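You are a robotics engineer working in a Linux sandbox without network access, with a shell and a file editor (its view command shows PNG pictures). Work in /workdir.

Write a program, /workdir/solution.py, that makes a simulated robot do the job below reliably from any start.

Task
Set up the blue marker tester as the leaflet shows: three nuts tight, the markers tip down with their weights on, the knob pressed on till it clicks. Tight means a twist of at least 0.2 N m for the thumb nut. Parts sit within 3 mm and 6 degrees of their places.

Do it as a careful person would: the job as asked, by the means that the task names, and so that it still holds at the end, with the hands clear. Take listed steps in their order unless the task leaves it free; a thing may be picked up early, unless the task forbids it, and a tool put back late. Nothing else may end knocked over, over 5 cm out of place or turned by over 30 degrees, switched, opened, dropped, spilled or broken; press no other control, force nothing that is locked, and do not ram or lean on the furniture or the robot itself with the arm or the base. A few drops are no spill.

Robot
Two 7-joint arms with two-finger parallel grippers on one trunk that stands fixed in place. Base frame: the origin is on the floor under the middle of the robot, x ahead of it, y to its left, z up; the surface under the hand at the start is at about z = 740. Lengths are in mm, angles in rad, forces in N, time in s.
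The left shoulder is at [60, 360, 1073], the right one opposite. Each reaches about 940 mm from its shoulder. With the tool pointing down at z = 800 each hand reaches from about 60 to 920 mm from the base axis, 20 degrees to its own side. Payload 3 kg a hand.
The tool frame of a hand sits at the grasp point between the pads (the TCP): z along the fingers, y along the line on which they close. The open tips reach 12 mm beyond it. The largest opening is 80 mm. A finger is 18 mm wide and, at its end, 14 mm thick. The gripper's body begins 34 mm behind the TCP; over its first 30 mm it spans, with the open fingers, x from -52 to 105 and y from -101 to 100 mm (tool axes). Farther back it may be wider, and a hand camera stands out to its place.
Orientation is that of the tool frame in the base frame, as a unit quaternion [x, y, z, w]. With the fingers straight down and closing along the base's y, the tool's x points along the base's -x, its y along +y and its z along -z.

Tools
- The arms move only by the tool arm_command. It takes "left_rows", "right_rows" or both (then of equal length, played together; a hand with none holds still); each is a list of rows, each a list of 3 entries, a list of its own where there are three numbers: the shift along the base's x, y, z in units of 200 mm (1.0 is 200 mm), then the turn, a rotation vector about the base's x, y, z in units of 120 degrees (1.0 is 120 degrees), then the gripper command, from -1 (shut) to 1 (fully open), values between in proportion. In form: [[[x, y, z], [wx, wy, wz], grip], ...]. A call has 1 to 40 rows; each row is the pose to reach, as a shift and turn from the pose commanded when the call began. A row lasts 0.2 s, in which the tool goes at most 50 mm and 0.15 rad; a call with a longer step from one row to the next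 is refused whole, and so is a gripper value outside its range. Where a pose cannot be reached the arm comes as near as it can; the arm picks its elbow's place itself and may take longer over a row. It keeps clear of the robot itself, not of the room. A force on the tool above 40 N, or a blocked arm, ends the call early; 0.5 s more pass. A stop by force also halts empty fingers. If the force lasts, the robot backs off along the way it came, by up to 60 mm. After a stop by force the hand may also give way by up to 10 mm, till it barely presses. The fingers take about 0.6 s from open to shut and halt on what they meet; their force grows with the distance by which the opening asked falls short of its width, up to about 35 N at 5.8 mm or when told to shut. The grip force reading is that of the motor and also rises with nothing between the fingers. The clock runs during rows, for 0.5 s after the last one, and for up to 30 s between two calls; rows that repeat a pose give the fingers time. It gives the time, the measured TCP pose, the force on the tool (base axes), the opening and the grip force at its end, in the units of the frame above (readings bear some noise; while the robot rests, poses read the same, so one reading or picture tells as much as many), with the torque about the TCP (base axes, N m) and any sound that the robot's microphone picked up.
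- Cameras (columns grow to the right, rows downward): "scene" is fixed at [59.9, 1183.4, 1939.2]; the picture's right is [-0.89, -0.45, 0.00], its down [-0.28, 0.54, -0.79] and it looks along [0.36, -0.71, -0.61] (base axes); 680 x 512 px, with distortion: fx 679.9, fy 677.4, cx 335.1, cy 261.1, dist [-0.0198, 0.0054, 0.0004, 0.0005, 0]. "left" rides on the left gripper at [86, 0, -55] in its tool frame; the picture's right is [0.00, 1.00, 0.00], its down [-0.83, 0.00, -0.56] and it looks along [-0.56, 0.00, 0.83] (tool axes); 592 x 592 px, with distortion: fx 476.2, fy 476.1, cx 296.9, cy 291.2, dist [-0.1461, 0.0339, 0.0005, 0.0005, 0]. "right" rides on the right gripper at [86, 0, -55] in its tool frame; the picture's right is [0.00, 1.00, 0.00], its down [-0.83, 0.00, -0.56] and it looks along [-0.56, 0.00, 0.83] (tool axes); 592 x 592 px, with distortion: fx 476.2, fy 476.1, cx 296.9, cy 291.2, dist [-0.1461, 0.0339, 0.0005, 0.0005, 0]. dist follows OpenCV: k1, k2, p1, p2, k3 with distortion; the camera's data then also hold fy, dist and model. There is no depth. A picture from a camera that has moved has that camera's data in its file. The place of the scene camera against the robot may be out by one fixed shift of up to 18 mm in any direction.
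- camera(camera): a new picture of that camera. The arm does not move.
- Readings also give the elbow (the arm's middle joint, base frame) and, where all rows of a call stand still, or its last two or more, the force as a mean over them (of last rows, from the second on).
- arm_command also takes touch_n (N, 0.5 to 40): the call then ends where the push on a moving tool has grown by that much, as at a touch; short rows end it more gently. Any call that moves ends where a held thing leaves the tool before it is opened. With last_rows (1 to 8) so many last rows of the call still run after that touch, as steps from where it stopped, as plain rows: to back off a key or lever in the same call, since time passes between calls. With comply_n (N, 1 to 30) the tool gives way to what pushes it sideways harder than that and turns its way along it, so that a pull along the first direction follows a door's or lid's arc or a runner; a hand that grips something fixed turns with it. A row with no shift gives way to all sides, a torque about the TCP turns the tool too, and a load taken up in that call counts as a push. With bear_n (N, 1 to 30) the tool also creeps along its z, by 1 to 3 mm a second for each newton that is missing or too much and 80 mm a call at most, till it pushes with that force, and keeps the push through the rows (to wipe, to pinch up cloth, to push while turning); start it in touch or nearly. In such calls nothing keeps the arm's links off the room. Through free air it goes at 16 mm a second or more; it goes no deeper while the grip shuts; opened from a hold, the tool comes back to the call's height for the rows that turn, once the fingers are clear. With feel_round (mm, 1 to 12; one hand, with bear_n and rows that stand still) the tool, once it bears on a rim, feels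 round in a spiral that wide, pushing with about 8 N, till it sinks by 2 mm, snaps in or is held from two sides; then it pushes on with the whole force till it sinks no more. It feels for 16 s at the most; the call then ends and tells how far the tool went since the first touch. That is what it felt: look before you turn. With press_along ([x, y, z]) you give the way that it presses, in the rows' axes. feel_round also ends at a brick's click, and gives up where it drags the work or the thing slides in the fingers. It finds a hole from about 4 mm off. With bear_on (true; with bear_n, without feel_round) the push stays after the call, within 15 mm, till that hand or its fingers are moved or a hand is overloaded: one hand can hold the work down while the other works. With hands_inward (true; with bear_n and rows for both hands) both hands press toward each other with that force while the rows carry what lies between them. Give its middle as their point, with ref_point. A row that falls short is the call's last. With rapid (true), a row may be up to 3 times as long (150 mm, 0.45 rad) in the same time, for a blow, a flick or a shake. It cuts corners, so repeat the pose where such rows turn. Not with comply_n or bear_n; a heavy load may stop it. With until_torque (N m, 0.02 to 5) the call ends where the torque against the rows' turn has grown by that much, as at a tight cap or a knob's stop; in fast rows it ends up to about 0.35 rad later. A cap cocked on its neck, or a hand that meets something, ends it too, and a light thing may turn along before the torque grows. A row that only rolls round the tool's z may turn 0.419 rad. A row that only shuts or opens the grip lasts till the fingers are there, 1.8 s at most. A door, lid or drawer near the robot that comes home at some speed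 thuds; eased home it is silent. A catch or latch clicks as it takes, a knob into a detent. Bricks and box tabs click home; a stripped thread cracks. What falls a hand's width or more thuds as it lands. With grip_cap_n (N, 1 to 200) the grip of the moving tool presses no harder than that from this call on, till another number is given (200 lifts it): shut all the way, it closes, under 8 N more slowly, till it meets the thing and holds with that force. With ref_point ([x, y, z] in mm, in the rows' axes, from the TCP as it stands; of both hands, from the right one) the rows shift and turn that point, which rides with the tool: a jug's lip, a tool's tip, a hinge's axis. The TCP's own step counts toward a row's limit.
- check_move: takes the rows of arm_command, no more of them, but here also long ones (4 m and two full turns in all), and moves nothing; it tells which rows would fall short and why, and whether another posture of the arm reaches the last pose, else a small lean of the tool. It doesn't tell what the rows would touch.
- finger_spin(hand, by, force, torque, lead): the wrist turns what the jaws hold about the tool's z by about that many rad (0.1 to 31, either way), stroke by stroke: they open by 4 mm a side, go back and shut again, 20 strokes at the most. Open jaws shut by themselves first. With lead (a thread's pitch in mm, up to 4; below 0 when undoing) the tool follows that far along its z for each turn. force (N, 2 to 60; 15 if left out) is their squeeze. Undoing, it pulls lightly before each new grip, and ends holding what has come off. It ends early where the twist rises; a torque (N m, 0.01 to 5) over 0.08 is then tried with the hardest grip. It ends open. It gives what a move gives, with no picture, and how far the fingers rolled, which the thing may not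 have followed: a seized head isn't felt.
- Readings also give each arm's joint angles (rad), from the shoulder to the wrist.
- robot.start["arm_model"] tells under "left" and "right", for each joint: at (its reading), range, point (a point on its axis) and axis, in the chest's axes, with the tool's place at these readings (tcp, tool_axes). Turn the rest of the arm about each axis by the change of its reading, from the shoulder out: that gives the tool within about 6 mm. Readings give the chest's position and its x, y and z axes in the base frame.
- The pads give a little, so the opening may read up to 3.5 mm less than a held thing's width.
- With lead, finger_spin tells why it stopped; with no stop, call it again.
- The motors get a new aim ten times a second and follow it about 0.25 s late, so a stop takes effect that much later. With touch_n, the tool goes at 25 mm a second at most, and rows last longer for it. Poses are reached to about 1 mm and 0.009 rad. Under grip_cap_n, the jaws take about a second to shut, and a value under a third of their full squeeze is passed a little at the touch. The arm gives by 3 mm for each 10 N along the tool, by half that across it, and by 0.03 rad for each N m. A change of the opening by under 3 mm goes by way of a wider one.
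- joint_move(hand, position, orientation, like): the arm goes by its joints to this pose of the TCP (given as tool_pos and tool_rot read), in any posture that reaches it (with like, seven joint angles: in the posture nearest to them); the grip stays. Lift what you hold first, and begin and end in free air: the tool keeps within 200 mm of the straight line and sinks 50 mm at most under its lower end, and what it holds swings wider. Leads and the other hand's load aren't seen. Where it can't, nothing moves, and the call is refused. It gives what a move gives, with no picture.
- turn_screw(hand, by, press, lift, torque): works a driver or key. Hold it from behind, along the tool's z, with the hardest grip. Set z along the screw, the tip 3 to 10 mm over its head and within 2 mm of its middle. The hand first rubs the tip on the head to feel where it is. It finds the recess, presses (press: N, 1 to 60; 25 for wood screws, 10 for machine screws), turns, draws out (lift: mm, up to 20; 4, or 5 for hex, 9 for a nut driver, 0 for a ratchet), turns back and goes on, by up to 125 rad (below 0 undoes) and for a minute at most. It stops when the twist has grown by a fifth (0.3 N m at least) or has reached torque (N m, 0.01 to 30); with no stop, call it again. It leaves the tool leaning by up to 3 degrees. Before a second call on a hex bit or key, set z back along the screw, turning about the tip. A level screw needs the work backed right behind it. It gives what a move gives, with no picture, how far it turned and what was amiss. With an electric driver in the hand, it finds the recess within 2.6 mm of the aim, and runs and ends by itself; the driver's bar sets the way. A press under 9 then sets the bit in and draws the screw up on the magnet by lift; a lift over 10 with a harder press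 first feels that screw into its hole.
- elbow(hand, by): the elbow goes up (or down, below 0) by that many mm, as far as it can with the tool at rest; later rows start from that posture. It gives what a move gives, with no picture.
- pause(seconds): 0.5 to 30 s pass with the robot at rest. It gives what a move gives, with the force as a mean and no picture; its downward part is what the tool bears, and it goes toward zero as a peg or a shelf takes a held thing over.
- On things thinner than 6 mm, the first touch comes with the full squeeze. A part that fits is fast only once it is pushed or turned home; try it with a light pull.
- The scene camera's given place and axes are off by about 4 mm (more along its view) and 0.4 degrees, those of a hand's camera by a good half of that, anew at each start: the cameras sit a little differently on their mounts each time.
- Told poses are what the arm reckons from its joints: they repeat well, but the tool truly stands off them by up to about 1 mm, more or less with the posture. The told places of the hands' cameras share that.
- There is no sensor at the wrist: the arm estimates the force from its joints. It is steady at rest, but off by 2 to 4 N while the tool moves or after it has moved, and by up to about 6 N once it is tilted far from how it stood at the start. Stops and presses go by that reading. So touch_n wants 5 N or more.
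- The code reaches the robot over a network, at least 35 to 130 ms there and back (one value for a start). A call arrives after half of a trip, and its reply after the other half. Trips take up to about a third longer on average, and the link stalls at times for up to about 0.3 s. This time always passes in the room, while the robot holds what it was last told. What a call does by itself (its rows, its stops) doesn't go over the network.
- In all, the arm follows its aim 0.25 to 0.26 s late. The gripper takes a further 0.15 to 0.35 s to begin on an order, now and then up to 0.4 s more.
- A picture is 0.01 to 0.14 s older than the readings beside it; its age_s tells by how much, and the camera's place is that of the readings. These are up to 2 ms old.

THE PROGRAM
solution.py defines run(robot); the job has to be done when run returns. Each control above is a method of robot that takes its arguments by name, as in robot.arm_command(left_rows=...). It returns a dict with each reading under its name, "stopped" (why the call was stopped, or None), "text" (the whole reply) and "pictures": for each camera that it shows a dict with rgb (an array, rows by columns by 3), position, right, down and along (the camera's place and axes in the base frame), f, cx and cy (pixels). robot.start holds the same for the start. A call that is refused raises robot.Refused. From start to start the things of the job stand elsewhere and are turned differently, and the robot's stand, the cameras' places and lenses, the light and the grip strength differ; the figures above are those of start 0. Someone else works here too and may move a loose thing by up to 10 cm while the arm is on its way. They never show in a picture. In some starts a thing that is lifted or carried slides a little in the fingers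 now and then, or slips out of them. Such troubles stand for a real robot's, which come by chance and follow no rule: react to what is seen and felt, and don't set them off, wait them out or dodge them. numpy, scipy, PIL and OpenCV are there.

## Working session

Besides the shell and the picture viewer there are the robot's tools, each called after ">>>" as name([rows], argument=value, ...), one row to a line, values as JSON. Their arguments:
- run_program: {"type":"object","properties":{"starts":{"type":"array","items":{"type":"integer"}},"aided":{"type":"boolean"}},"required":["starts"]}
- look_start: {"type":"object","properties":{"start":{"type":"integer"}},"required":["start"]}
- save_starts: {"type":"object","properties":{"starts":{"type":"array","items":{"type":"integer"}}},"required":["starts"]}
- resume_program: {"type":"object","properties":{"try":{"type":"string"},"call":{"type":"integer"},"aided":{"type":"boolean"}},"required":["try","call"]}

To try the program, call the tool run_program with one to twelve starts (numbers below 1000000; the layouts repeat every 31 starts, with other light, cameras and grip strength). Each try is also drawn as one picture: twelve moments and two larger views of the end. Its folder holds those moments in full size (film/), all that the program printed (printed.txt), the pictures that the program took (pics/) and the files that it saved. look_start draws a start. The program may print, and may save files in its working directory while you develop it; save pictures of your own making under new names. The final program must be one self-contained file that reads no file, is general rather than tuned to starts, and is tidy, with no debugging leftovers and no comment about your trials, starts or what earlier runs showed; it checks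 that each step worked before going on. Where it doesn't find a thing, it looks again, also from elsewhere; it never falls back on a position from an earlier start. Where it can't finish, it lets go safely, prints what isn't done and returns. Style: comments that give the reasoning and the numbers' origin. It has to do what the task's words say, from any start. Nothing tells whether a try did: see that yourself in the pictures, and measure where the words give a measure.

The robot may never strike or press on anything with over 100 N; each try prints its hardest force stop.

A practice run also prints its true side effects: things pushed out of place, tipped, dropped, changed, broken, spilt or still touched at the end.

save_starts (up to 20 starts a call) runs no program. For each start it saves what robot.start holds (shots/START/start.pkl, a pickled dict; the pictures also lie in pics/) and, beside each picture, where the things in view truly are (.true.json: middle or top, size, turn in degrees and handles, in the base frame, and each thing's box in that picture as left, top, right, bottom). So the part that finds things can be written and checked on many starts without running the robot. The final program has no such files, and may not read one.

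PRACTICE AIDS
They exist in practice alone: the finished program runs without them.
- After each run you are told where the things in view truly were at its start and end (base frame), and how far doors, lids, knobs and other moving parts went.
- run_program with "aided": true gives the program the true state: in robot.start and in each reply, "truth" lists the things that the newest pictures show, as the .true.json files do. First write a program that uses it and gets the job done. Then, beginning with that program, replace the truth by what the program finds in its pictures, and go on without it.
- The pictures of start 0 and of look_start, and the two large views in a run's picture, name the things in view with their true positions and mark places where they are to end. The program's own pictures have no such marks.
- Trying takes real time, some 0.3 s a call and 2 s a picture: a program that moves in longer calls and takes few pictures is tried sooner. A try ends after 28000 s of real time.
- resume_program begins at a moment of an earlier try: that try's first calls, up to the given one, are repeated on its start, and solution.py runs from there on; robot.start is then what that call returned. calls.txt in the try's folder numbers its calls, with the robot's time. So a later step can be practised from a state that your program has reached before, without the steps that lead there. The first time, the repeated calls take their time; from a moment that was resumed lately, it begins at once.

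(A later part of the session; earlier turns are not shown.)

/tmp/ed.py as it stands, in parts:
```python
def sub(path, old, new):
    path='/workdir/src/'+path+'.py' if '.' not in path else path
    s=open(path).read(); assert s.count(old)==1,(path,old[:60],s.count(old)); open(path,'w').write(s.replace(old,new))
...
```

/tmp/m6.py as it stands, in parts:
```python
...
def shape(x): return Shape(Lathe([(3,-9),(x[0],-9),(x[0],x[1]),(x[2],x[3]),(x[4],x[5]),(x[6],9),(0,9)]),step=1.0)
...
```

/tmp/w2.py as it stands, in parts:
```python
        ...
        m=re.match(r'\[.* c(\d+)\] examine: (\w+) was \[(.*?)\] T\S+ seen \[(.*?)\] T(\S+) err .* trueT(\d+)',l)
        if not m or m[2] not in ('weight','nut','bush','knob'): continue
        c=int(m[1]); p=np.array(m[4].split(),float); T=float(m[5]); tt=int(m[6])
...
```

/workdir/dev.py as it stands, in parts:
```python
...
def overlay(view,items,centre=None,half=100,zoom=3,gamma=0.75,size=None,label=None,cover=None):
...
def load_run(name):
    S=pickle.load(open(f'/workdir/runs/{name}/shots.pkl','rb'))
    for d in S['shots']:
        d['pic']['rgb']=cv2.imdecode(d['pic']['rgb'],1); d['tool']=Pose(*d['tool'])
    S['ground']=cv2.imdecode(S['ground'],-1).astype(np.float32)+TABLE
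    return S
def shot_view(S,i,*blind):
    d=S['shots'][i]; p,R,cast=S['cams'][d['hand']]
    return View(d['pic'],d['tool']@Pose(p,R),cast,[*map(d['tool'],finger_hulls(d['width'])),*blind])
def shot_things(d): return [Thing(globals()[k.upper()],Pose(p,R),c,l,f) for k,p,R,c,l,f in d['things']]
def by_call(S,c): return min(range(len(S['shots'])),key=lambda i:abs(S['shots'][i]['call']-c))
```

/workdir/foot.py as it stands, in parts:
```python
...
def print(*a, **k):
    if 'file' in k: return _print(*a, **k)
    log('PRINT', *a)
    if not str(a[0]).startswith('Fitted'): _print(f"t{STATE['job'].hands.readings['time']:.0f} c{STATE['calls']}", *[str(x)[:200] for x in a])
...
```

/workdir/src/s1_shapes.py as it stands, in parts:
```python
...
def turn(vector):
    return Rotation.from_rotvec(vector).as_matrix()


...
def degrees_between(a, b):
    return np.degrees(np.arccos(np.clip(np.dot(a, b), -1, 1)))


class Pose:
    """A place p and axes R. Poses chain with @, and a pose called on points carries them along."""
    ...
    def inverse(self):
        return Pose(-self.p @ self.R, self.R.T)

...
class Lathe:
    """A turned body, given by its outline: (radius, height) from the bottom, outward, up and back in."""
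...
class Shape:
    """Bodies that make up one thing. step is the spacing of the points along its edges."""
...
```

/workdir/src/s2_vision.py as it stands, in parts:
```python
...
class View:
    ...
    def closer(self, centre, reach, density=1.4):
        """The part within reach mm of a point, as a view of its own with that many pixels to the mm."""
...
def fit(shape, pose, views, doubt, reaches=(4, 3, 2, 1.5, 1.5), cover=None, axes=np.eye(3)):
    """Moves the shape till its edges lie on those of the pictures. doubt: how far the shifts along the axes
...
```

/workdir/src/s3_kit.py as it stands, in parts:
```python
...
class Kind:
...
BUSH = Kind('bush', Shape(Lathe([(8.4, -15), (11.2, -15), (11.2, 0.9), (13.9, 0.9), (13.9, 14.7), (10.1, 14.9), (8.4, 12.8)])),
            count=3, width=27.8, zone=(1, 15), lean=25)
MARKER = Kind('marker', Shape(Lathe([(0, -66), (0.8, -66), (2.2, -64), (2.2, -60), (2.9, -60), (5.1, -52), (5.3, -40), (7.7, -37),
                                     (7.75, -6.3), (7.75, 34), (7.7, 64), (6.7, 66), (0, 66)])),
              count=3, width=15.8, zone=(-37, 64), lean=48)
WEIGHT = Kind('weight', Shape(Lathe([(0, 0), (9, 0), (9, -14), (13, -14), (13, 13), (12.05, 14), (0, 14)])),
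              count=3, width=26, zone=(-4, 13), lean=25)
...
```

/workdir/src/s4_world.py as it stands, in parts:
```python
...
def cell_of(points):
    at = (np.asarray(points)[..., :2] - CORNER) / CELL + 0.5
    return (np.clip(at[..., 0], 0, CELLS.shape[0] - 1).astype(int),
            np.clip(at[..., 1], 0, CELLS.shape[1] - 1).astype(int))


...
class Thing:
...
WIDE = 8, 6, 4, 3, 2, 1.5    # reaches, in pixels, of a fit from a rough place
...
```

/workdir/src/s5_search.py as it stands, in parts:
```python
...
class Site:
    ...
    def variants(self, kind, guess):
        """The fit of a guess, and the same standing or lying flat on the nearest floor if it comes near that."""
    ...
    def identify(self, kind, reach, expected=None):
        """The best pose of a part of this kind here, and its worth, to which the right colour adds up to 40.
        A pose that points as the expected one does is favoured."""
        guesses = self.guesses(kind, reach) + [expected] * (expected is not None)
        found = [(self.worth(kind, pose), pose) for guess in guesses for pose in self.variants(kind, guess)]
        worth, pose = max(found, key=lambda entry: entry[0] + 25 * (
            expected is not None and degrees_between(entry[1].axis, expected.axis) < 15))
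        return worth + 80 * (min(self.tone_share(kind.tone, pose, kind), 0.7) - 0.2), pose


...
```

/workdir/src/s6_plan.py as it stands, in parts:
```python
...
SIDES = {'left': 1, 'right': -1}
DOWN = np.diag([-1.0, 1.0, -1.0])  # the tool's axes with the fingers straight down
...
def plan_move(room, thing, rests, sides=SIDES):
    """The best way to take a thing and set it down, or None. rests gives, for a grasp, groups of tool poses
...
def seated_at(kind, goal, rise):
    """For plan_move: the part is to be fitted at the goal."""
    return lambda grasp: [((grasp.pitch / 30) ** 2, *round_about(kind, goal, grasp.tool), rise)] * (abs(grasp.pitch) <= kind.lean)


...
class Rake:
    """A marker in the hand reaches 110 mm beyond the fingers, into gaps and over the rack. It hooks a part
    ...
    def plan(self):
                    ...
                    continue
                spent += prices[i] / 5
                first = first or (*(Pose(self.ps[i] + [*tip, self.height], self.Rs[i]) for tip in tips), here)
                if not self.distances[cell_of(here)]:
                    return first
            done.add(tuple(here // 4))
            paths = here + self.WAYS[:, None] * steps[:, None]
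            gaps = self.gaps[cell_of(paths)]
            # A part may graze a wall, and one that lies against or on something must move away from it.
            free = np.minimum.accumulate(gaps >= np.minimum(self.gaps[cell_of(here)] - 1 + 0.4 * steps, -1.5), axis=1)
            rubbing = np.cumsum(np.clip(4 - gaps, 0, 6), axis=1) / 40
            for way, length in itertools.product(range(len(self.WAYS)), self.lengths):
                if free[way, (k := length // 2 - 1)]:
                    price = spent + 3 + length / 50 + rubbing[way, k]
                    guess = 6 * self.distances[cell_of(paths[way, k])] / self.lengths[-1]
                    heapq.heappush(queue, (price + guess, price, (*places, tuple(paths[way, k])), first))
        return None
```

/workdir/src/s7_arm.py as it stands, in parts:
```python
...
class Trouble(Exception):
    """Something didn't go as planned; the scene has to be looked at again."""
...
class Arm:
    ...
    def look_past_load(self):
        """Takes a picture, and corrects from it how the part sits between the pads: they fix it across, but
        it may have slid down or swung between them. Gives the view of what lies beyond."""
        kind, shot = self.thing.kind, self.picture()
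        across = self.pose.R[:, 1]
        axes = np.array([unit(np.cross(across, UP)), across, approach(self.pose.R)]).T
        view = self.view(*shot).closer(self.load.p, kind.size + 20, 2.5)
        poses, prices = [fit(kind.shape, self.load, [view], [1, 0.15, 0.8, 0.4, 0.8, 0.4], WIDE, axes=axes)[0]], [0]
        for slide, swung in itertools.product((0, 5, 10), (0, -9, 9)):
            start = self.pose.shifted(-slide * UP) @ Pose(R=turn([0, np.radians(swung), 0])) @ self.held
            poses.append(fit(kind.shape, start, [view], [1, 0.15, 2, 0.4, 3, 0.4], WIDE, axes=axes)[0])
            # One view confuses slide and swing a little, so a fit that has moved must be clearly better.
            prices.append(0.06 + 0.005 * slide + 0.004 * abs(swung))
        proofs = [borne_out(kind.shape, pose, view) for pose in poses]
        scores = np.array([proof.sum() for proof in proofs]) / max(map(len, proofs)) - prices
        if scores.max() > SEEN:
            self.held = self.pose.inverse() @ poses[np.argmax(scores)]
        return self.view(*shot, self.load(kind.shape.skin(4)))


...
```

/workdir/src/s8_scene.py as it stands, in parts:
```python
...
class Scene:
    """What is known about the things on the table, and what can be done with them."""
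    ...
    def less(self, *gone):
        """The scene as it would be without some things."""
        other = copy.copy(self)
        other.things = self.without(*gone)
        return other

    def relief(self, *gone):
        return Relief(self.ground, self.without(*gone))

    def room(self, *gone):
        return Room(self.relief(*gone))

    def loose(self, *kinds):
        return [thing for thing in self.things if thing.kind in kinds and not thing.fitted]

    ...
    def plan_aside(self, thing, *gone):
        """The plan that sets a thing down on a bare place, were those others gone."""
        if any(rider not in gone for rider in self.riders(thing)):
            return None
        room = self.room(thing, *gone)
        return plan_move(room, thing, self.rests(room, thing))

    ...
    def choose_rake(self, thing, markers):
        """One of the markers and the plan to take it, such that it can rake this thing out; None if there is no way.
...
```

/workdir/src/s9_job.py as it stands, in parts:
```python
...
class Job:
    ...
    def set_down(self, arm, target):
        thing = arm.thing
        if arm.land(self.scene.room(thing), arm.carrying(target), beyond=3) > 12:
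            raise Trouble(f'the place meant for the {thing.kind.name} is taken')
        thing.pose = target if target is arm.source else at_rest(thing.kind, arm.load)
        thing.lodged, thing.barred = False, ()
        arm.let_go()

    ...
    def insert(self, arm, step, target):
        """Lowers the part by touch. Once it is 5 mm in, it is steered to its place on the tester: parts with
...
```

```bash
cd /workdir; export OMP_NUM_THREADS=1; sed -n 60,192p src/s1_shapes.py; cat > /tmp/w3.py <<'E'
import sys; sys.path.insert(0,'/workdir')
from dev import *
S=load_run('037_start16')
ims=[]
for c,p in ((67,[481.6,-59.8,754]),(461,[482.2,-58.2,754]),(516,[488.8,-152.1,754])):
    i=by_call(S,c); v=shot_view(S,i)
    pose,s=fit(WEIGHT.shape,Pose(p,turn([np.pi,0,0])),[v.closer(np.array(p),40,3)],[2,2,0,0,0,0],WIDE)
    print(pose.p,s)
    ims.append(overlay(v,[(WEIGHT.shape,pose)],pose.p+[0,0,10],half=60,size=520,label=str(c)))
Image.fromarray(np.hstack(ims)).save('/workdir/v/w1.png')
E
python /tmp/w3.py
```

```text
        return np.asarray(points, float) @ self.R.T + self.p

    def inverse(self):
        return Pose(-self.p @ self.R, self.R.T)

    def shifted(self, by):
        return Pose(self.p + by, self.R)

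    def at_height(self, z):
        return Pose([self.p[0], self.p[1], z], self.R)

    @property
    def axis(self):
        return self.R[:, 2]

    @property
    def tilt(self):
        return degrees_between(self.axis, UP)

    @property
    def yaw(self):
        return np.degrees(np.arctan2(self.R[1, 0], self.R[0, 0]))


# ---------------------------------------------------------------- shapes

class Lathe:
    """A turned body, given by its outline: (radius, height) from the bottom, outward, up and back in."""

    def __init__(self, outline, at=(0, 0, 0), cut=False):
        self.outline, self.at, self.cut = np.array(outline, float), np.array(at, float), cut
        self.low, self.radius = self.outline[:, 1].min(), self.outline[:, 0].max()
        cells = np.round((self.outline - [0, self.low]) * 10).astype(np.int32) + [0, 4]
        self.section = np.zeros((cells[:, 1].max() + 5, cells[:, 0].max() + 5), np.uint8)
        cv2.fillPoly(self.section, [cells], 1)
        # A skin of 0.2 mm counts as air, so that a body doesn't hide the edges that lie on it.
        self.section = (cv2.dilate if cut else cv2.erode)(self.section, np.ones((5, 5), np.uint8)) > 0

    def holds(self, points):
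        q = points - self.at
        row = np.clip((q[..., 2] - self.low) * 10 + 4.5, 0, self.section.shape[0] - 1).astype(int)
        col = np.minimum(np.hypot(q[..., 0], q[..., 1]) * 10 + 0.5, self.section.shape[1] - 1).astype(int)
        return self.section[row, col]

    def edges(self, eye, step):
        """Points and directions of the rims, and of the lines along which the eye grazes the sides."""
        eye = eye - self.at
        found = []
        for r, h in self.outline[self.outline[:, 0] > 0]:
            a = np.linspace(0, 2 * np.pi, max(8, int(2 * np.pi * r / step)), endpoint=False)
            c, s, zero = np.cos(a), np.sin(a), 0 * a
            found.append(np.stack([r * c, r * s, zero + h, -s, c, zero], 1))
        for (r0, h0), (r1, h1) in zip(self.outline, self.outline[1:]):
            if h1 - h0 < 2.5 or self.cut:
                continue
            cosine = (r0 + (r1 - r0) / (h1 - h0) * (eye[2] - h0)) / max(np.hypot(*eye[:2]), 1e-6)
            for side in (1, -1) if abs(cosine) < 1 else ():
                a = np.arctan2(eye[1], eye[0]) + side * np.arccos(cosine)
                found.append(line([r0 * np.cos(a), r0 * np.sin(a), h0], [r1 * np.cos(a), r1 * np.sin(a), h1], step))
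        return np.concatenate(found) + np.r_[self.at, 0, 0, 0]

    def skin(self, step):
        rings = []
        for start, end in zip(self.outline, self.outline[1:]):
            for r, h in np.linspace(start, end, int(np.linalg.norm(end - start) / step) + 2):
                a = np.linspace(0, 2 * np.pi, int(2 * np.pi * r / step) + 1, endpoint=False)
                rings.append(np.stack([r * np.cos(a), r * np.sin(a), 0 * a + h], 1))
        return np.unique(np.concatenate(rings), axis=0) + self.at


class Box:
    cut = False

    def __init__(self, low, high):
        self.low, self.high = np.array(low, float), np.array(high, float)

    def holds(self, points):
        return np.all((points > self.low + 0.2) & (points < self.high - 0.2), axis=-1)

    def edges(self, eye, step):
        corners = np.array(list(itertools.product(*zip(self.low, self.high))))
        return np.concatenate([line(a, b, step) for a, b in itertools.combinations(corners, 2)
                               if np.count_nonzero(a != b) == 1])

    def skin(self, step):
        sides = [np.linspace(a, b, int((b - a) / step) + 2) for a, b in zip(self.low, self.high)]
        points = np.stack(np.meshgrid(*sides), -1).reshape(-1, 3)
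        return points[np.any((points == self.low) | (points == self.high), axis=1)]


def line(start, end, step):
    start, end = np.array(start, float), np.array(end, float)
    count = max(1, round(np.linalg.norm(end - start) / step))
    points = start + np.outer((np.arange(count) + 0.5) / count, end - start)
    return np.c_[points, np.tile(unit(end - start), (count, 1))]


class Shape:
    """Bodies that make up one thing. step is the spacing of the points along its edges."""
    SIGHT = np.array([0.7, 1.5, 3, 5, 8, 12, 17, 23, 30, 40, 55])

    def __init__(self, *bodies, step=2.0):
        self.bodies, self.step = bodies, step

    def holds(self, points):
        inside = np.zeros(points.shape[:-1], bool)
        for body in self.bodies:
            inside = inside & ~body.holds(points) if body.cut else inside | body.holds(points)
        return inside

    def hides(self, points, eye):
        return self.holds(points[:, None] + unit(eye - points)[:, None] * self.SIGHT[:, None]).any(1)

    def edges(self, pose, eye, coarse=1):
        """The edges that the eye sees, as points and directions in the base frame."""
        eye = pose.inverse()(eye)
        found = np.concatenate([body.edges(eye, self.step * coarse) for body in self.bodies])
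        found = found[~self.hides(found[:, :3], eye)]
        return pose(found[:, :3]), found[:, 3:] @ pose.R.T

    @functools.cache
    def skin(self, step):
        return np.concatenate([body.skin(step) for body in self.bodies if not body.cut])

    def aspects(self):
        """A turned shape's edges as seen from 0, 10, ... 180 degrees off its axis, padded to one length,
        and which entries count."""
        eyes = [350 * np.array([np.sin(a), 0, np.cos(a)]) for a in np.radians(np.arange(0, 181, 10))]
        seen = [np.hstack(self.edges(Pose(), eye, coarse=1.7)) for eye in eyes]
        length = max(map(len, seen))
        return (np.array([np.resize(edges, (length, 6)) for edges in seen]),
                np.array([np.arange(length) < len(edges) for edges in seen]))
[481.08 -59.02 754.  ] 0.4136361575752763
[482.07 -58.79 754.  ] 0.46272767438238527
[ 488.55 -152.55  754.  ] 0.3969576706656154
```

View /workdir/v/w1.png

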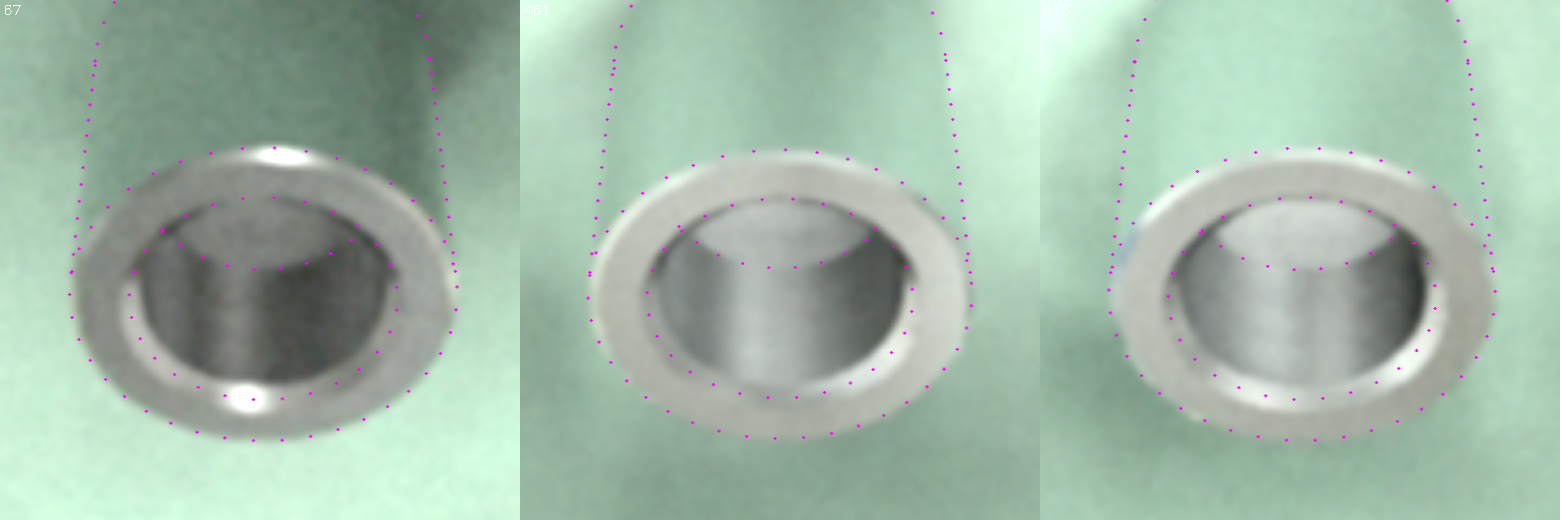

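```bash
cd /workdir; export OMP_NUM_THREADS=1; cat > /tmp/w3.py <<'E'
import sys; sys.path.insert(0,'/workdir')
from dev import *
S=load_run('037_start16')
data=[(c,p,shot_view(S,by_call(S,c))) for c,p in ((67,[481.1,-59,754]),(461,[482.1,-58.8,754]),(516,[488.6,-152.5,754]),(571,[488.8,-151.3,754]))]
data=[(c,p,v,v.closer(np.array(p),40,3)) for c,p,v in data]
best=[]
for bore,ch,depth,oc in itertools.product((8.2,8.4,8.6),(0.9,1.2,1.5),(0,-1),(0.6,0.95)):
    sh=Shape(Lathe([(0,depth),(bore,depth),(bore,-14+ch),(bore+ch,-14),(13-oc,-14),(13,-14+oc),(13,13),(12.05,14),(0,14)]))
    s=np.mean([fit(sh,Pose(p,turn([np.pi,0,0])),[n],[1,1,0.3,0,0,0],(2,1.5,1.5))[1] for c,p,v,n in data])
    best.append((round(s,3),bore,ch,depth,oc))
print(sorted(best)[::-1][:8])
E
python /tmp/w3.py
```

```text
[(np.float64(0.514), 8.4, 1.2, 0, 0.6), (np.float64(0.492), 8.2, 1.2, 0, 0.6), (np.float64(0.488), 8.4, 1.2, -1, 0.6), (np.float64(0.474), 8.2, 1.5, 0, 0.6), (np.float64(0.467), 8.2, 1.2, -1, 0.6), (np.float64(0.454), 8.2, 1.5, -1, 0.6), (np.float64(0.443), 8.4, 1.5, 0, 0.6), (np.float64(0.441), 8.6, 0.9, 0, 0.6)]
```

```bash
cd /workdir; export OMP_NUM_THREADS=1; cat /tmp/ed.py; python - <<'E'
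import sys; sys.path.insert(0,'/tmp')
from ed import *
sub('/workdir/src/s3_kit.py','''WEIGHT = Kind('weight', Shape(Lathe([(0, 0), (9, 0), (9, -14), (13, -14), (13, 13), (12.05, 14), (0, 14)])),''',
'''WEIGHT = Kind('weight', Shape(Lathe([(0, 0), (8.4, 0), (8.4, -12.8), (9.6, -14), (12.4, -14), (13, -13.4), (13, 13),
                                     (12.05, 14), (0, 14)])),''')
E
sed -i "s/not in ('weight','nut','bush','knob')/not in ('weight',)/" /tmp/w2.py; python /tmp/w2.py
```

```text
def sub(path, old, new):
    path='/workdir/src/'+path+'.py' if '.' not in path else path
    s=open(path).read(); assert s.count(old)==1,(path,old[:60],s.count(old)); open(path,'w').write(s.replace(old,new))
def span(path, start, end, new):
    path='/workdir/src/'+path+'.py' if '.' not in path else path
    s=open(path).read(); assert s.count(start)==1,(start,s.count(start)); a=s.index(start); b=s.index(end,a) if end else len(s)
    open(path,'w').write(s[:a]+new+s[b:])
('weight', False) 44 [8, 18, 19, 22, 24, 25, 26, 27, 27, 27, 28, 28, 29, 29, 29, 30, 30, 30, 31, 31, 31, 31, 32, 32, 33, 33, 33, 33, 34, 34, 34, 35, 35, 35, 36, 36, 36, 36, 36, 38, 38, 39, 39, 47]
('weight', True) 6 [-61, -54, -53, -50, -46, -45]
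```

```bash
cd /workdir; export OMP_NUM_THREADS=1; python - <<'E'
import sys; sys.path.insert(0,'/tmp')
from ed import *
sub('s5_search','''        A pose that points as the expected one does is favoured."""
        guesses = self.guesses(kind, reach) + [expected] * (expected is not None)
        found = [(self.worth(kind, pose), pose) for guess in guesses for pose in self.variants(kind, guess)]
        worth, pose = max(found, key=lambda entry: entry[0] + 25 * (
            expected is not None and degrees_between(entry[1].axis, expected.axis) < 15))
''','''        A pose that points as the expected one does is favoured, and half as much one that is end for end."""
        def favour(pose):
            angle = 90 if expected is None else degrees_between(pose.axis, expected.axis)
            return 25 * (angle < 15) + 13 * (angle > 165)

        guesses = self.guesses(kind, reach) + ([] if expected is None else [expected, expected @ Pose(R=DOWN)])
        found = [(self.worth(kind, pose), pose) for guess in guesses for pose in self.variants(kind, guess)]
        worth, pose = max(found, key=lambda entry: entry[0] + favour(entry[1]))
''')
E
grep -n 'ASIDE bush' runs/037_start14/log.txt; awk '/ASIDE bush/{f=1} f' runs/037_start14/log.txt | cut -c1-260 | head -48
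```

```text
107:[ 146.3 c54] ASIDE bush
[ 146.3 c54] ASIDE bush
[ 146.3 c54] TAKE bush [835.  118.7 755. ] T0.0 left price 1.3 pitch -10 at [0.  0.  9.2] open 42 pick [835.  118.7 764.2] lean 10 yaw 7 place [544.  152.  764.2] lean 10 yaw 285
      . 153.9 c55 l n32  p[835.6, 119.2, 832.8] F[-0.3, 0.0, -0.1] T[-0.03, 0.06, 0.03] w41.8 g0 e1143  
[ 153.9 c56] picture: #18 (0.0s)
[ 153.9 c56] examine: bush was [835.  118.7 755. ] T0.0 seen [835.5 119.2 755. ] T0.0 err [0.5 0.2 0. ] trueT0 (0.3s)
      . 156.3 c57 l n7  p[835.9, 118.6, 792.2] F[0.8, -0.2, 0.4] T[0.05, 0.17, 0.09] w41.8 g0 e1117  
      . 157.3 c58 l n2  p[835.3, 119.5, 792.3] F[0.8, -0.4, -0.3] T[0.14, 0.19, 0.09] w41.8 g0 e1117  
      . 159.6 c59 l n8 {'touch_n': 8} p[835.5, 119.3, 764.6] F[-0.1, 0.1, 1.6] T[-0.01, 0.2, 0.1] w41.8 g0 e1095  
      . 161.3 c60 l n1  p[835.5, 119.3, 764.6] F[0.0, 0.3, 1.6] T[-0.01, 0.2, 0.14] w26.9 g32 e1095  
      . 162.8 c61 l n4  p[835.5, 119.1, 781.9] F[1.3, 0.4, -0.2] T[-0.12, 0.24, -0.19] w25.8 g32 e1109  
      . 168.2 c62 l n24  p[543.8, 152.1, 792.6] F[0.5, -0.3, 0.0] T[0.09, 0.21, 0.06] w25.8 g32 e1316  
      . 169.9 c63 l n9 {'touch_n': 8} p[544.6, 152.1, 781.3] F[0.4, 0.4, 0.3] T[-0.05, 0.04, -0.2] w25.8 g32 e1309 stopped in row 5 (left hand): the force on the tool changed by as much as was asked; the commanded pose now li 
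[ 169.9 c63] PRINT Looking again: the place meant for the bush is taken.
[ 169.9 c63]    before: held [ 1.6 -0.   9.5] [544.6 152.  771.7] T0.3
[ 169.9 c64] picture: #19 (0.0s)
[ 169.9 c64] look_past_load: held [ 1.6 -0.   9.5] load [544.6 152.  771.7] T0.3 err [ 0.6 -1.  16.7] trueT0 (0.2s)
      . 171.3 c65 l n2  p[543.4, 152.8, 792.5] F[-0.2, -0.2, -0.6] T[0.03, 0.14, -0.07] w25.8 g32 e1316  
      . 173.0 c66 l n9 {'touch_n': 8} p[545.3, 151.2, 781.1] F[-0.6, 0.8, 0.2] T[-0.06, 0.12, 0.07] w25.8 g32 e1308 stopped in row 5 (left hand): the force on the tool changed by as much as was asked; the commanded pose now li 
[ 173.0 c66] PRINT Looking again: the place meant for the bush is taken.
[ 173.0 c66]    before: held [ 1.6 -0.   9.5] [545.3 151.1 771.5] T0.1
[ 173.0 c67] picture: #20 (0.0s)
[ 173.0 c67] look_past_load: held [ 1.6 -0.   9.5] load [545.3 151.1 771.5] T0.1 err [ 0.3 -0.9 16.5] trueT0 (0.1s)
      . 174.4 c68 l n2  p[543.0, 152.8, 791.9] F[0.7, -0.1, -0.4] T[0.03, 0.1, -0.16] w25.8 g32 e1316  
      . 176.2 c69 l n9 {'touch_n': 8} p[544.2, 151.6, 781.1] F[1.0, 0.3, -0.5] T[-0.12, 0.37, 0.02] w25.8 g32 e1309 stopped in row 5 (left hand): the force on the tool changed by as much as was asked; the commanded pose now li 
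[ 176.2 c69] PRINT Looking again: the place meant for the bush is taken.
[ 176.2 c69]    before: held [ 1.6 -0.   9.5] [544.3 151.6 771.5] T0.5
[ 176.2 c70] picture: #21 (0.0s)
[ 176.2 c70] look_past_load: held [ 1.6 -0.   9.5] load [544.3 151.6 771.5] T0.5 err [ 0.3 -0.4 16.5] trueT0 (0.1s)
      . 177.5 c71 l n2  p[543.6, 152.0, 792.9] F[1.0, 0.9, -0.9] T[-0.12, 0.17, -0.09] w25.8 g32 e1316  
      . 179.3 c72 l n9 {'touch_n': 8} p[545.1, 151.9, 781.0] F[0.3, 0.3, 1.3] T[0.02, 0.22, -0.2] w25.8 g32 e1308 stopped in row 6 (left hand): the force on the tool changed by as much as was asked; the commanded pose now li 
[ 179.3 c72] PRINT Looking again: the place meant for the bush is taken.
[ 179.3 c72]    before: held [ 1.6 -0.   9.5] [545.1 151.8 771.4] T0.1
[ 179.3 c73] picture: #22 (0.0s)
[ 179.3 c73] look_past_load: held [ 1.6 -0.   9.5] load [545.1 151.8 771.4] T0.1 err [ 1.1 -1.2 16.4] trueT0 (0.1s)
      . 180.6 c74 l n2  p[542.5, 152.3, 792.0] F[0.7, 0.6, -0.8] T[-0.04, 0.16, -0.12] w25.8 g32 e1316  
      . 182.4 c75 l n9 {'touch_n': 8} p[545.2, 152.0, 781.1] F[0.6, -0.2, 0.1] T[-0.09, 0.14, 0.04] w25.8 g32 e1308 stopped in row 6 (left hand): the force on the tool changed by as much as was asked; the commanded pose now li 
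[ 182.4 c75] PRINT Looking again: the place meant for the bush is taken.
[ 182.4 c75]    before: held [ 1.6 -0.   9.5] [545.2 151.9 771.5] T0.1
[ 182.4 c76] picture: #23 (0.0s)
[ 182.4 c76] look_past_load: held [ 1.6 -0.   9.5] load [545.2 151.9 771.5] T0.1 err [ 0.2 -1.1 16.5] trueT0 (0.1s)
      . 183.8 c77 l n2  p[543.4, 152.6, 792.1] F[-0.8, -1.0, -0.1] T[0.13, 0.05, -0.19] w25.8 g32 e1316  
      . 185.6 c78 l n9 {'touch_n': 8} p[544.8, 151.9, 780.8] F[0.8, -0.8, 0.8] T[0.09, 0.16, -0.04] w25.8 g32 e1308 stopped in row 6 (left hand): the force on the tool changed by as much as was asked; the commanded pose now li 
[ 185.6 c78] PRINT Looking again: the place meant for the bush is taken.
[ 185.6 c78]    before: held [ 1.6 -0.   9.5] [544.8 151.8 771.2] T0.1
[ 185.6 c79] picture: #24 (0.0s)
[ 185.6 c79] look_past_load: held [ 1.6 -0.   9.5] load [544.8 151.8 771.2] T0.1 err [ 0.8 -1.2 16.2] trueT0 (0.2s)
      . 187.0 c80 l n2  p[543.0, 152.2, 792.8] F[0.5, -0.3, 0.6] T[0.0, 0.04, -0.1] w25.8 g33 e1316  
      . 188.7 c81 l n9 {'touch_n': 8} p[545.0, 151.4, 781.0] F[0.2, -0.1, 0.7] T[-0.07, 0.26, 0.15] w25.8 g32 e1308 stopped in row 6 (left hand): the force on the tool changed by as much as was asked; the commanded pose now li 
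```

```bash
cd /workdir; grep -v '^      \. \|picture:\|refit' runs/037_start22/log.txt | cut -c1-240 | head -75; cat /tmp/l1.py
```

```text
[  23.7 c20] true_mount: [ 84.8  -1.1 -54. ] 0.88 (0.9s)
[  23.7 c20] true_mount: [ 87.1  -0.3 -55. ] 0.88 (0.9s)
[  23.7 c20] take_stock: 
    tester [749.1 -88.9 780. ] T0.0
    board [719.4 120.7 750. ] T0.0
    disc [ 752.1 -308.2  750. ] T0.0
    bar [609.2 -88.9 745. ] T0.0
    pillar [769.5 166.6 785. ] T0.1
    pillar [769.5 120.8 785. ] T0.2
    bluemarker [819.5  73.5 820. ] T1.4
    redmarker [817.9 166.6 820. ] T1.3
    blackmarker [819.3 119.2 820. ] T1.5
    bush [612.3 234.  755. ] T0.0
    knob [ 487.1 -266.8  749. ] T0.0
    nut [ 557.  -183.4  747.5] T0.0
    nut [690.  274.5 747.5] T0.0
    nut [551.8  20.9 747.5] T0.0
    bush [858.2  58.3 754.9] T180.0
    weight [489.5 -20.7 754. ] T0.0
    ring [ 626.2 -123.1  755. ] T180.0
    weight [910.9 274.4 754. ] T0.0
    bush [694.7  40.4 760.5] T35.0
    weight [646.9  -3.1 753. ] T90.0
    missing [] (38.9s)
[  23.7 c20] urgent: ['bar [609.2 -88.9 745. ] T0.0', 'bush [694.7  40.4 760.5] T35.0', 'bush [858.2  58.3 754.9] T180.0'] (28.9s)
[  23.7 c20] ASIDE ring
[  23.7 c20] TAKE ring [ 626.2 -123.1  755. ] T180.0 left price 1.8 pitch 0 at [0.  0.  8.8] open 42 pick [ 626.2 -123.1  763.8] lean 0 yaw 337 place [ 536.  -120.   753.8] lean 0 yaw 270
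[  65.7 c23] examine: ring was [ 626.2 -123.1  755. ] T180.0 seen [ 626.9 -123.6  755. ] T180.0 err [-0.1  0.4  0. ] trueT0 (0.3s)
[  83.1 c34] examine: ring was [ 536.8 -120.5  745. ] T0.0 seen [ 536.7 -120.5  745. ] T0.0 err [-0.3 -0.5  0. ] trueT0 (0.2s)
[  83.1 c34] ASIDE bar
[  83.1 c34] TAKE bar [609.2 -88.9 745. ] T0.0 left price 3.0 pitch 0 at [0.  0.  8.8] open 50 pick [609.2 -88.9 753.8] lean 0 yaw 270 place [480.  136.  753.8] lean 0 yaw 270
[  84.9 c36] examine: bar was [609.2 -88.9 745. ] T0.0 seen [609.9 -90.  745. ] T0.0 err [-0.1  0.  -0. ] trueT0 (0.1s)
[ 102.7 c47] examine: bar was [480.4 135.9 745. ] T0.0 seen [481.1 135.8 745. ] T0.0 err [-0.9 -0.2 -0. ] trueT0 (0.1s)
[ 102.7 c47] ASIDE bush
[ 102.7 c47] TAKE bush [694.7  40.4 760.5] T35.0 right price 6.4 pitch 37 at [0.  0.  6.8] open 42 pick [694.5  36.5 766.1] lean 5 yaw 94 place [ 480.  -168.   761.8] lean 37 yaw 75
[ 113.7 c52] examine: bush was [694.7  40.4 760.5] T35.0 seen [695.3  41.2 761. ] T36.2 err [0.3 1.2 0. ] trueT37 (0.6s)
[ 134.2 c63] examine: bush was [ 479.9 -167.2  755. ] T0.0 seen [ 479.9 -167.   755. ] T0.0 err [-0.1  0.   0. ] trueT0 (0.2s)
[ 134.2 c63] plan: [858.2  58.3 868.5] T143.0 -> [858.2  74.8 868.5] T143.0 part to [858.2  72.3] (0.1s)
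[ 134.2 c63] PRINT RAKE bush [858.2  58.3 754.9]
[ 134.2 c63] TAKE bluemarker [819.5  73.5 820. ] T1.4 left price 7.9 pitch 37 at [ 0.  0. 59.] open 30 pick [819.7  72.1 879. ] lean 38 yaw 232 place [819.7  72.1 879. ] lean 38 yaw 232
[ 147.0 c66] examine: marker was [819.5  73.5 820. ] T1.4 seen [820.9  73.4 820. ] T1.7 err [-0.1  0.4  0. ] trueT1 (0.1s)
[ 154.8 c71] plan: [858.3  58.4 868.5] T143.0 -> [858.3  74.9 868.5] T143.0 part to [858.2  72.3] (0.2s)
[ 157.7 c72]    before: held [-35.6  -0.   47.1] [827.4  40.4 901.4] T0.1
[ 157.7 c73] look_past_load: held [-35.7  -0.1  46.8] load [827.1  40.3 901.5] T0.4 err [0.1 0.3 0.5] trueT1 (0.2s)
[ 157.7 c73] examine: bush was [858.2  58.3 754.9] T180.0 seen [859.5  58.5 754.9] T180.0 err [ 0.5  0.5 -0.1] trueT180 (0.4s)
[ 157.7 c73] plan: None (0.0s)
[ 157.7 c73]    before: held [-35.7  -0.1  46.8] [827.1  40.3 901.5] T0.4
[ 157.7 c74] look_past_load: held [-35.5  -0.2  46.6] load [827.1  40.4 901.8] T0.5 err [0.1 0.4 0.8] trueT1 (0.2s)
[ 168.8 c78] plan: None (0.0s)
[ 168.8 c78] plan: None (0.0s)
[ 168.8 c78] plan: None (0.0s)
[ 168.8 c78] plan: None (0.0s)
[ 168.8 c78] plan: None (0.0s)
[ 168.8 c78] plan: None (0.0s)
[ 168.8 c78] plan: None (0.0s)
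[ 168.8 c78] plan: None (0.0s)
[ 168.8 c78] PRINT Looking again: no way to get at the bush.
[ 197.3 c97] take_stock: 
    tester [749.1 -88.9 780. ] T0.0
    board [719.4 120.7 750. ] T0.0
    disc [ 752.1 -308.2  750. ] T0.0
    bar [481.1 135.8 745. ] T0.0
    pillar [769.5 166.6 785. ] T0.1
    pillar [769.5 120.8 785. ] T0.2
    bluemarker [820.9  73.4 820. ] T1.7
    redmarker [817.9 166.6 820. ] T1.3
    blackmarker [819.3 119.2 820. ] T1.5
    bush [612.3 234.  755. ] T0.0
    knob [ 487.1 -266.8  749. ] T0.0
    nut [ 557.  -183.4  747.5] T0.0
    nut [690.  274.5 747.5] T0.0
    nut [551.8  20.9 747.5] T0.0
    bush [859.5  58.5 754.9] T180.0
    weight [489.5 -20.7 754. ] T0.0
    ring [ 536.7 -120.5  745. ] T0.0
import sys; sys.path.insert(0,'/workdir')
from dev import *
TRUE = {'ring': 'thrust ring', 'nut': 'thumb nut', 'bush': 'guide bush', 'weight': 'load weight', 'knob': 'knob', 'disc': 'test disc','bar': 'bridge bar', 'marker': 'test marker', 'pillar': 'pillar'}
def cells(shape,pose,view):
    _,uv,n=view.outline(shape,pose)
    if len(uv)<8: return 0,1
    gap,clear=view.nearest_edges(uv,n,1.5); good=clear*np.exp(-gap**2)
    key=(uv//4).astype(int)@[1,4096]; u,inv=np.unique(key,return_inverse=True); best=np.zeros(len(u)); np.maximum.at(best,inv,good)
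    return best.sum(),len(u)
out=[]
for run in sorted(glob.glob('runs/026_*')):
    S=load_run(run[5:])
    for j,d in enumerate(S['shots']):
        if not d['held']: continue
        kind=shot_things(d)[d['held'][0]].kind; held=Pose(*d['held'][1:]); tool=d['tool']; load=tool@held
        ts=[t for t in d['truth'] or [] if TRUE[kind.name] in t['name']]
        if not ts: continue
        t=min(ts,key=lambda t:np.linalg.norm(load.p-t['centre']))
        if np.linalg.norm(load.p-t['centre'])>25: continue
        across=tool.R[:,1]; axes=np.array([unit(np.cross(across,UP)),across,approach(tool.R)]).T
        views=[shot_view(S,j).closer(load.p,kind.size+20,2.5)]
        H=[(0,0,*fit(kind.shape,load,views,[1,.15,.8,.4,.8,.4],WIDE,axes=axes),True)]
        for slide,swung in itertools.product((0,5,10),(0,-9,9)):
            start=tool.shifted(-slide*UP)@Pose(R=turn([0,np.radians(swung),0]))@held
            H.append((slide,swung,*fit(kind.shape,start,views,[1,.15,2,.4,3,.4],WIDE,axes=axes),False))
        rows=[(sl,sw,first,s,*cells(kind.shape,p,views[0]),np.linalg.norm(p.p-t['centre']),abs(min(p.tilt,180-p.tilt)-min(t['tilt'],180-t['tilt']))) for sl,sw,p,s,first in H]
        out.append((run[9:],j,kind.name,np.array(rows,float)))
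pickle.dump(out,open('/tmp/l1.pkl','wb')); print(len(out))
```

```bash
cd /workdir; export OMP_NUM_THREADS=1; cat > /tmp/r1.py <<'E'
import sys; sys.path.insert(0,'/workdir')
from dev import *
S=load_run('037_start22')
i=by_call(S,74); d=S['shots'][i]
things=shot_things(d)
sc=Scene(); sc.things=things; sc.ground=S['ground']; sc.tester=things[0]
bush=min((t for t in things if t.kind is BUSH),key=lambda t:np.linalg.norm(t.pose.p-[859,58,755]))
h=sc.relief().heights
r0,c0=cell_of(np.array([740.,-40])); r1,c1=cell_of(np.array([960.,330]))
im=h[min(r0,r1):max(r0,r1),min(c0,c1):max(c0,c1)]
im=cv2.applyColorMap(((im-740).clip(0,150)**0.6*12).astype(np.uint8),cv2.COLORMAP_JET)[...,::-1]
a=cv2.resize(im,None,fx=4,fy=4,interpolation=cv2.INTER_NEAREST)
b=overlay(shot_view(S,by_call(S,73)),[],size=a.shape[0])
Image.fromarray(np.hstack([a,b])).save('/workdir/v/w1.png')
marker=things[d['held'][0]]
for side in SIDES:
  for m in sc.loose(MARKER):
    for pitch in (20,25,31,37,42,47,-20,-37):
        stay = seated_at(MARKER, m.pose, 60)
        plan = plan_move(sc.room(m), m, lambda grasp: stay(grasp) * bool(grasp.pitch == pitch and grasp.tool.p[2] > 50), [side])
        if plan:
            r=Rake(sc.relief(bush,m),side,plan.grasp.tool.inverse(),bush)
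            p=r.prices(860,58); s=r.plan()
            print(side,m.colour,pitch,plan.grasp.tool.p,round(plan.price,1),'finite',[(k%24*15,k//24*12,round(p[k])) for k in np.flatnonzero(np.isfinite(p))][:6],s and s[2])
E
python /tmp/r1.py
```

```text
left blue 20 [ 0.    0.   58.35] 4.7 finite [(np.int64(165), np.int64(0), 4), (np.int64(180), np.int64(0), 3), (np.int64(195), np.int64(0), 3), (np.int64(180), np.int64(12), 9), (np.int64(195), np.int64(12), 9), (np.int64(210), np.int64(12), 6)] None
left blue 25 [ 0.    0.   55.48] 5.0 finite [(np.int64(165), np.int64(0), 4), (np.int64(180), np.int64(0), 5), (np.int64(195), np.int64(0), 11), (np.int64(180), np.int64(12), 10), (np.int64(195), np.int64(12), 9), (np.int64(210), np.int64(12), 7)] None
left blue 31 [ 0.    0.   58.92] 6.2 finite [(np.int64(165), np.int64(0), 5), (np.int64(180), np.int64(0), 12), (np.int64(195), np.int64(0), 6), (np.int64(210), np.int64(0), 4), (np.int64(180), np.int64(12), 11), (np.int64(195), np.int64(12), 10)] None
left blue 37 [ 0.  0. 59.] 8.1 finite [(np.int64(165), np.int64(0), 6), (np.int64(195), np.int64(0), 4), (np.int64(210), np.int64(0), 4), (np.int64(180), np.int64(12), 12), (np.int64(195), np.int64(12), 12), (np.int64(210), np.int64(12), 17)] None
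left blue 42 [ 0.    0.   58.94] 10.1 finite [(np.int64(165), np.int64(0), 15), (np.int64(195), np.int64(0), 7), (np.int64(210), np.int64(0), 5), (np.int64(180), np.int64(12), 13), (np.int64(195), np.int64(12), 13), (np.int64(210), np.int64(12), 18)] None
left blue 47 [ 0.    0.   58.77] 14.5 finite [(np.int64(165), np.int64(0), 15), (np.int64(195), np.int64(0), 6), (np.int64(210), np.int64(0), 8)] None
left blue -20 [ 0.    0.   58.35] 1.8 finite [(np.int64(0), np.int64(0), 2), (np.int64(15), np.int64(0), 3), (np.int64(315), np.int64(0), 2), (np.int64(330), np.int64(0), 2), (np.int64(345), np.int64(0), 2)] None
left blue -37 [ 0.  0. 59.] 6.7 finite [(np.int64(0), np.int64(0), 4), (np.int64(15), np.int64(0), 4), (np.int64(30), np.int64(0), 12), (np.int64(315), np.int64(0), 4), (np.int64(330), np.int64(0), 4), (np.int64(345), np.int64(0), 4)] None
left red 20 [ 0.    0.   58.35] 2.5 finite [(np.int64(165), np.int64(0), 4), (np.int64(180), np.int64(0), 3), (np.int64(195), np.int64(0), 3), (np.int64(225), np.int64(24), 14)] None
left red 25 [ 0.    0.   58.68] 3.7 finite [(np.int64(165), np.int64(0), 4), (np.int64(180), np.int64(0), 3), (np.int64(195), np.int64(0), 3), (np.int64(225), np.int64(24), 21)] None
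left red 31 [ 0.    0.   58.92] 5.5 finite [(np.int64(180), np.int64(0), 12), (np.int64(195), np.int64(0), 12), (np.int64(225), np.int64(24), 22)] None
left red 37 [ 0.  0. 59.] 7.7 finite [] None
left red 42 [ 0.    0.   58.94] 9.9 finite [] None
left red 47 [ 0.    0.   58.77] 16.3 finite [] None
left red -20 [ 0.    0.   58.35] 2.4 finite [(np.int64(0), np.int64(0), 2), (np.int64(15), np.int64(0), 3), (np.int64(315), np.int64(0), 2), (np.int64(330), np.int64(0), 2), (np.int64(345), np.int64(0), 2)] None
left red -37 [ 0.   0.  51.8] 7.4 finite [] None
left black 20 [ 0.    0.   51.15] 2.6 finite [(np.int64(165), np.int64(0), 12), (np.int64(180), np.int64(0), 3), (np.int64(225), np.int64(24), 20)] None
left black 25 [ 0.    0.   58.68] 3.9 finite [(np.int64(165), np.int64(0), 4), (np.int64(180), np.int64(0), 3), (np.int64(195), np.int64(0), 3), (np.int64(225), np.int64(24), 21)] None
left black 31 [ 0.    0.   58.92] 5.7 finite [(np.int64(180), np.int64(0), 6), (np.int64(195), np.int64(0), 12), (np.int64(225), np.int64(24), 22)] None
left black 37 [ 0.  0. 59.] 8.4 finite [(np.int64(180), np.int64(0), 13)] None
left black 42 [ 0.    0.   58.94] 12.0 finite [] None
left black 47 [ 0.    0.   58.77] 18.6 finite [] None
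left black -20 [ 0.    0.   58.35] 1.9 finite [(np.int64(0), np.int64(0), 2), (np.int64(15), np.int64(0), 3), (np.int64(315), np.int64(0), 2), (np.int64(330), np.int64(0), 2), (np.int64(345), np.int64(0), 2)] None
left black -37 [ 0.  0. 59.] 6.7 finite [(np.int64(330), np.int64(0), 4), (np.int64(345), np.int64(0), 12)] None
right blue 25 [ 0.    0.   58.68] 9.5 finite [(np.int64(180), np.int64(12), 10), (np.int64(195), np.int64(12), 10), (np.int64(210), np.int64(12), 9)] None
right blue 31 [ 0.    0.   58.92] 9.5 finite [(np.int64(180), np.int64(12), 11), (np.int64(195), np.int64(12), 11), (np.int64(210), np.int64(12), 10)] None
right blue 37 [ 0.  0. 59.] 11.6 finite [(np.int64(210), np.int64(0), 7), (np.int64(180), np.int64(12), 12), (np.int64(195), np.int64(12), 12), (np.int64(210), np.int64(12), 19)] None
right blue 42 [ 0.    0.   58.94] 13.6 finite [(np.int64(195), np.int64(0), 9), (np.int64(210), np.int64(0), 7), (np.int64(180), np.int64(12), 13), (np.int64(195), np.int64(12), 14), (np.int64(210), np.int64(12), 20)] None
right blue 47 [ 0.    0.   58.77] 16.0 finite [(np.int64(195), np.int64(0), 7), (np.int64(210), np.int64(0), 10)] None
right blue -37 [ 0.  0. 59.] 7.8 finite [(np.int64(30), np.int64(0), 13)] None
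right red 47 [ 9.01  0.   58.77] 23.3 finite [] None
right black 31 [ 7.99  0.   58.92] 20.3 finite [] None
right black 37 [ 8.51  0.   59.  ] 14.4 finite [] None
right black 42 [ 8.82  0.   58.94] 15.9 finite [] None
right black 47 [ 0.    0.   58.77] 17.8 finite [] None
right black -37 [ 0.  0. 59.] 10.8 finite [] None
```

View /workdir/v/w1.png

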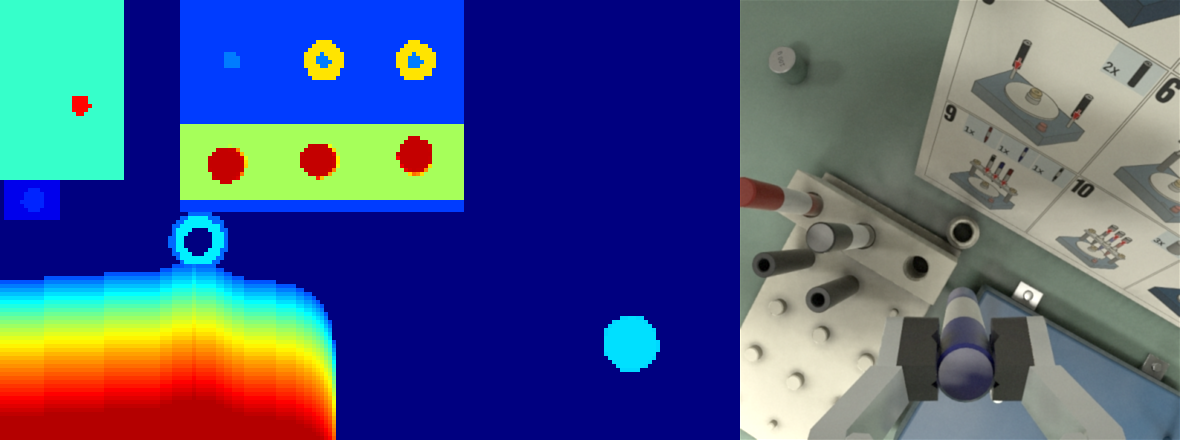

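```bash
cd /workdir; export OMP_NUM_THREADS=1; python - <<'E'
import sys; sys.path.insert(0,'/tmp')
from ed import *
sub('s6_plan','''            # A part may graze a wall, and one that lies against or on something must move away from it.
            free = np.minimum.accumulate(gaps >= np.minimum(self.gaps[cell_of(here)] - 1 + 0.4 * steps, -1.5), axis=1)
            rubbing = np.cumsum(np.clip(4 - gaps, 0, 6), axis=1) / 40
''','''            # The map errs on the safe side, so a part may graze a wall, at a price. One that lies against or
            # on something must move away from it.
            free = np.minimum.accumulate(gaps >= np.minimum(self.gaps[cell_of(here)] - 1 + 0.4 * steps, -5), axis=1)
            rubbing = np.cumsum(np.clip(4 - gaps, 0, 6) / 40 + np.clip(-1.5 - gaps, 0, 3.5) / 4, axis=1)
''')
sub('s7_arm','itertools.product((0, 5, 10), (0, -9, 9))','itertools.product((0, 5, 10, 15, 20), (0, -9, 9))')
sub('s9_job','''> 12:
            raise Trouble(f'the place meant''','''> 12:
            # Till the next survey, a twin of the part stands in for whatever is there.
            self.scene.things.append(Thing(thing.kind, target))
            raise Trouble(f'the place meant''')
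E
cat > /tmp/r2.py <<'E'
import sys; sys.path.insert(0,'/workdir')
from dev import *
S=load_run('037_start22')
i=by_call(S,74); d=S['shots'][i]
things=shot_things(d)
sc=Scene(); sc.things=things; sc.ground=S['ground']; sc.tester=things[0]
bush=min((t for t in things if t.kind is BUSH),key=lambda t:np.linalg.norm(t.pose.p-[859,58,755]))
for x in (857,858,859.5,861,863):
    bush.pose=Pose([x,58.5,755],bush.pose.R); t0=time.time()
    m,plan=sc.choose_rake(bush,sc.loose(MARKER)); out=[]
    for k in range(12):
        r=Rake(sc.relief(bush,m),plan.side,plan.grasp.tool.inverse(),bush); aside=sc.less(m).plan_aside(bush)
        if aside and (aside.picking<7 or r.arrived): out.append('done'); break
        s=r.plan()
        if not s: out.append('none'); break
        out.append(s[2].round().tolist()); bush.pose=Pose([*s[2],755],bush.pose.R)
    print(x,m.colour,plan.side,plan.grasp.pitch,out,round(time.time()-t0))
E
python /tmp/r2.py; grep -n 'def foreign_ground' -A28 src/s4_world.py
```

```text
857 blue left 37 [[861.0, 72.0], [861.0, 152.0], [881.0, 229.0], 'done'] 6
858 blue left 37 [[858.0, 72.0], [858.0, 152.0], [858.0, 232.0], 'done'] 6
859.5 blue left 37 [[860.0, 72.0], [866.0, 85.0], [866.0, 165.0], [866.0, 245.0], 'done'] 8
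861 blue left 37 [[861.0, 72.0], [861.0, 152.0], [882.0, 230.0], 'done'] 6
863 blue left 37 [[856.0, 71.0], [863.0, 83.0], [863.0, 163.0], [884.0, 240.0], 'done'] 7
134:def foreign_ground(covered, bare, known, tester):
135-    """Heights of all that isn't part of the job: large patches that hide the mat, and what wasn't seen."""
136-    on_mat = cv2.fillConvexPoly(np.zeros(bare.shape, np.uint8), cv2.convexHull(cv2.findNonZero(
137-        cv2.morphologyEx(bare.astype(np.uint8), cv2.MORPH_OPEN, disc_kernel(12)))), 1) > 0
138-    other = cv2.medianBlur((bare == 0).astype(np.uint8), 9).astype(bool) & ~grown(known.heights > TABLE, 2)
139-    # Parts are under 45 mm across, so a patch that holds a circle of 56 mm is something else.
140-    cores = cv2.erode(other.astype(np.uint8), disc_kernel(14))
141-    other = grown(cv2.morphologyEx(cores, cv2.MORPH_CLOSE, disc_kernel(20)), 15) > 0
142-    # Behind the tester stand leaflets, 270 mm high, which lean back by 26 degrees: they rise by
143-    # 2 mm for each mm from their front edge. The other kit's pens are 160 mm high.
144-    behind = other & (CELLS[..., 0] > tester.p[0] + 115)
145-    slope = np.minimum(np.cumsum(behind, axis=0) * CELL * 2.05 + 8, 270)
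146-    tall = np.where(behind, slope, 160)
147-    beside = ~on_mat & (CELLS[..., 0] < tester.p[0] + 115) & (covered > 0) | (CELLS[..., 0] < 400)
148-    return (TABLE + np.where(other, np.where(beside, 40, tall), 0)).astype(np.float32)
```

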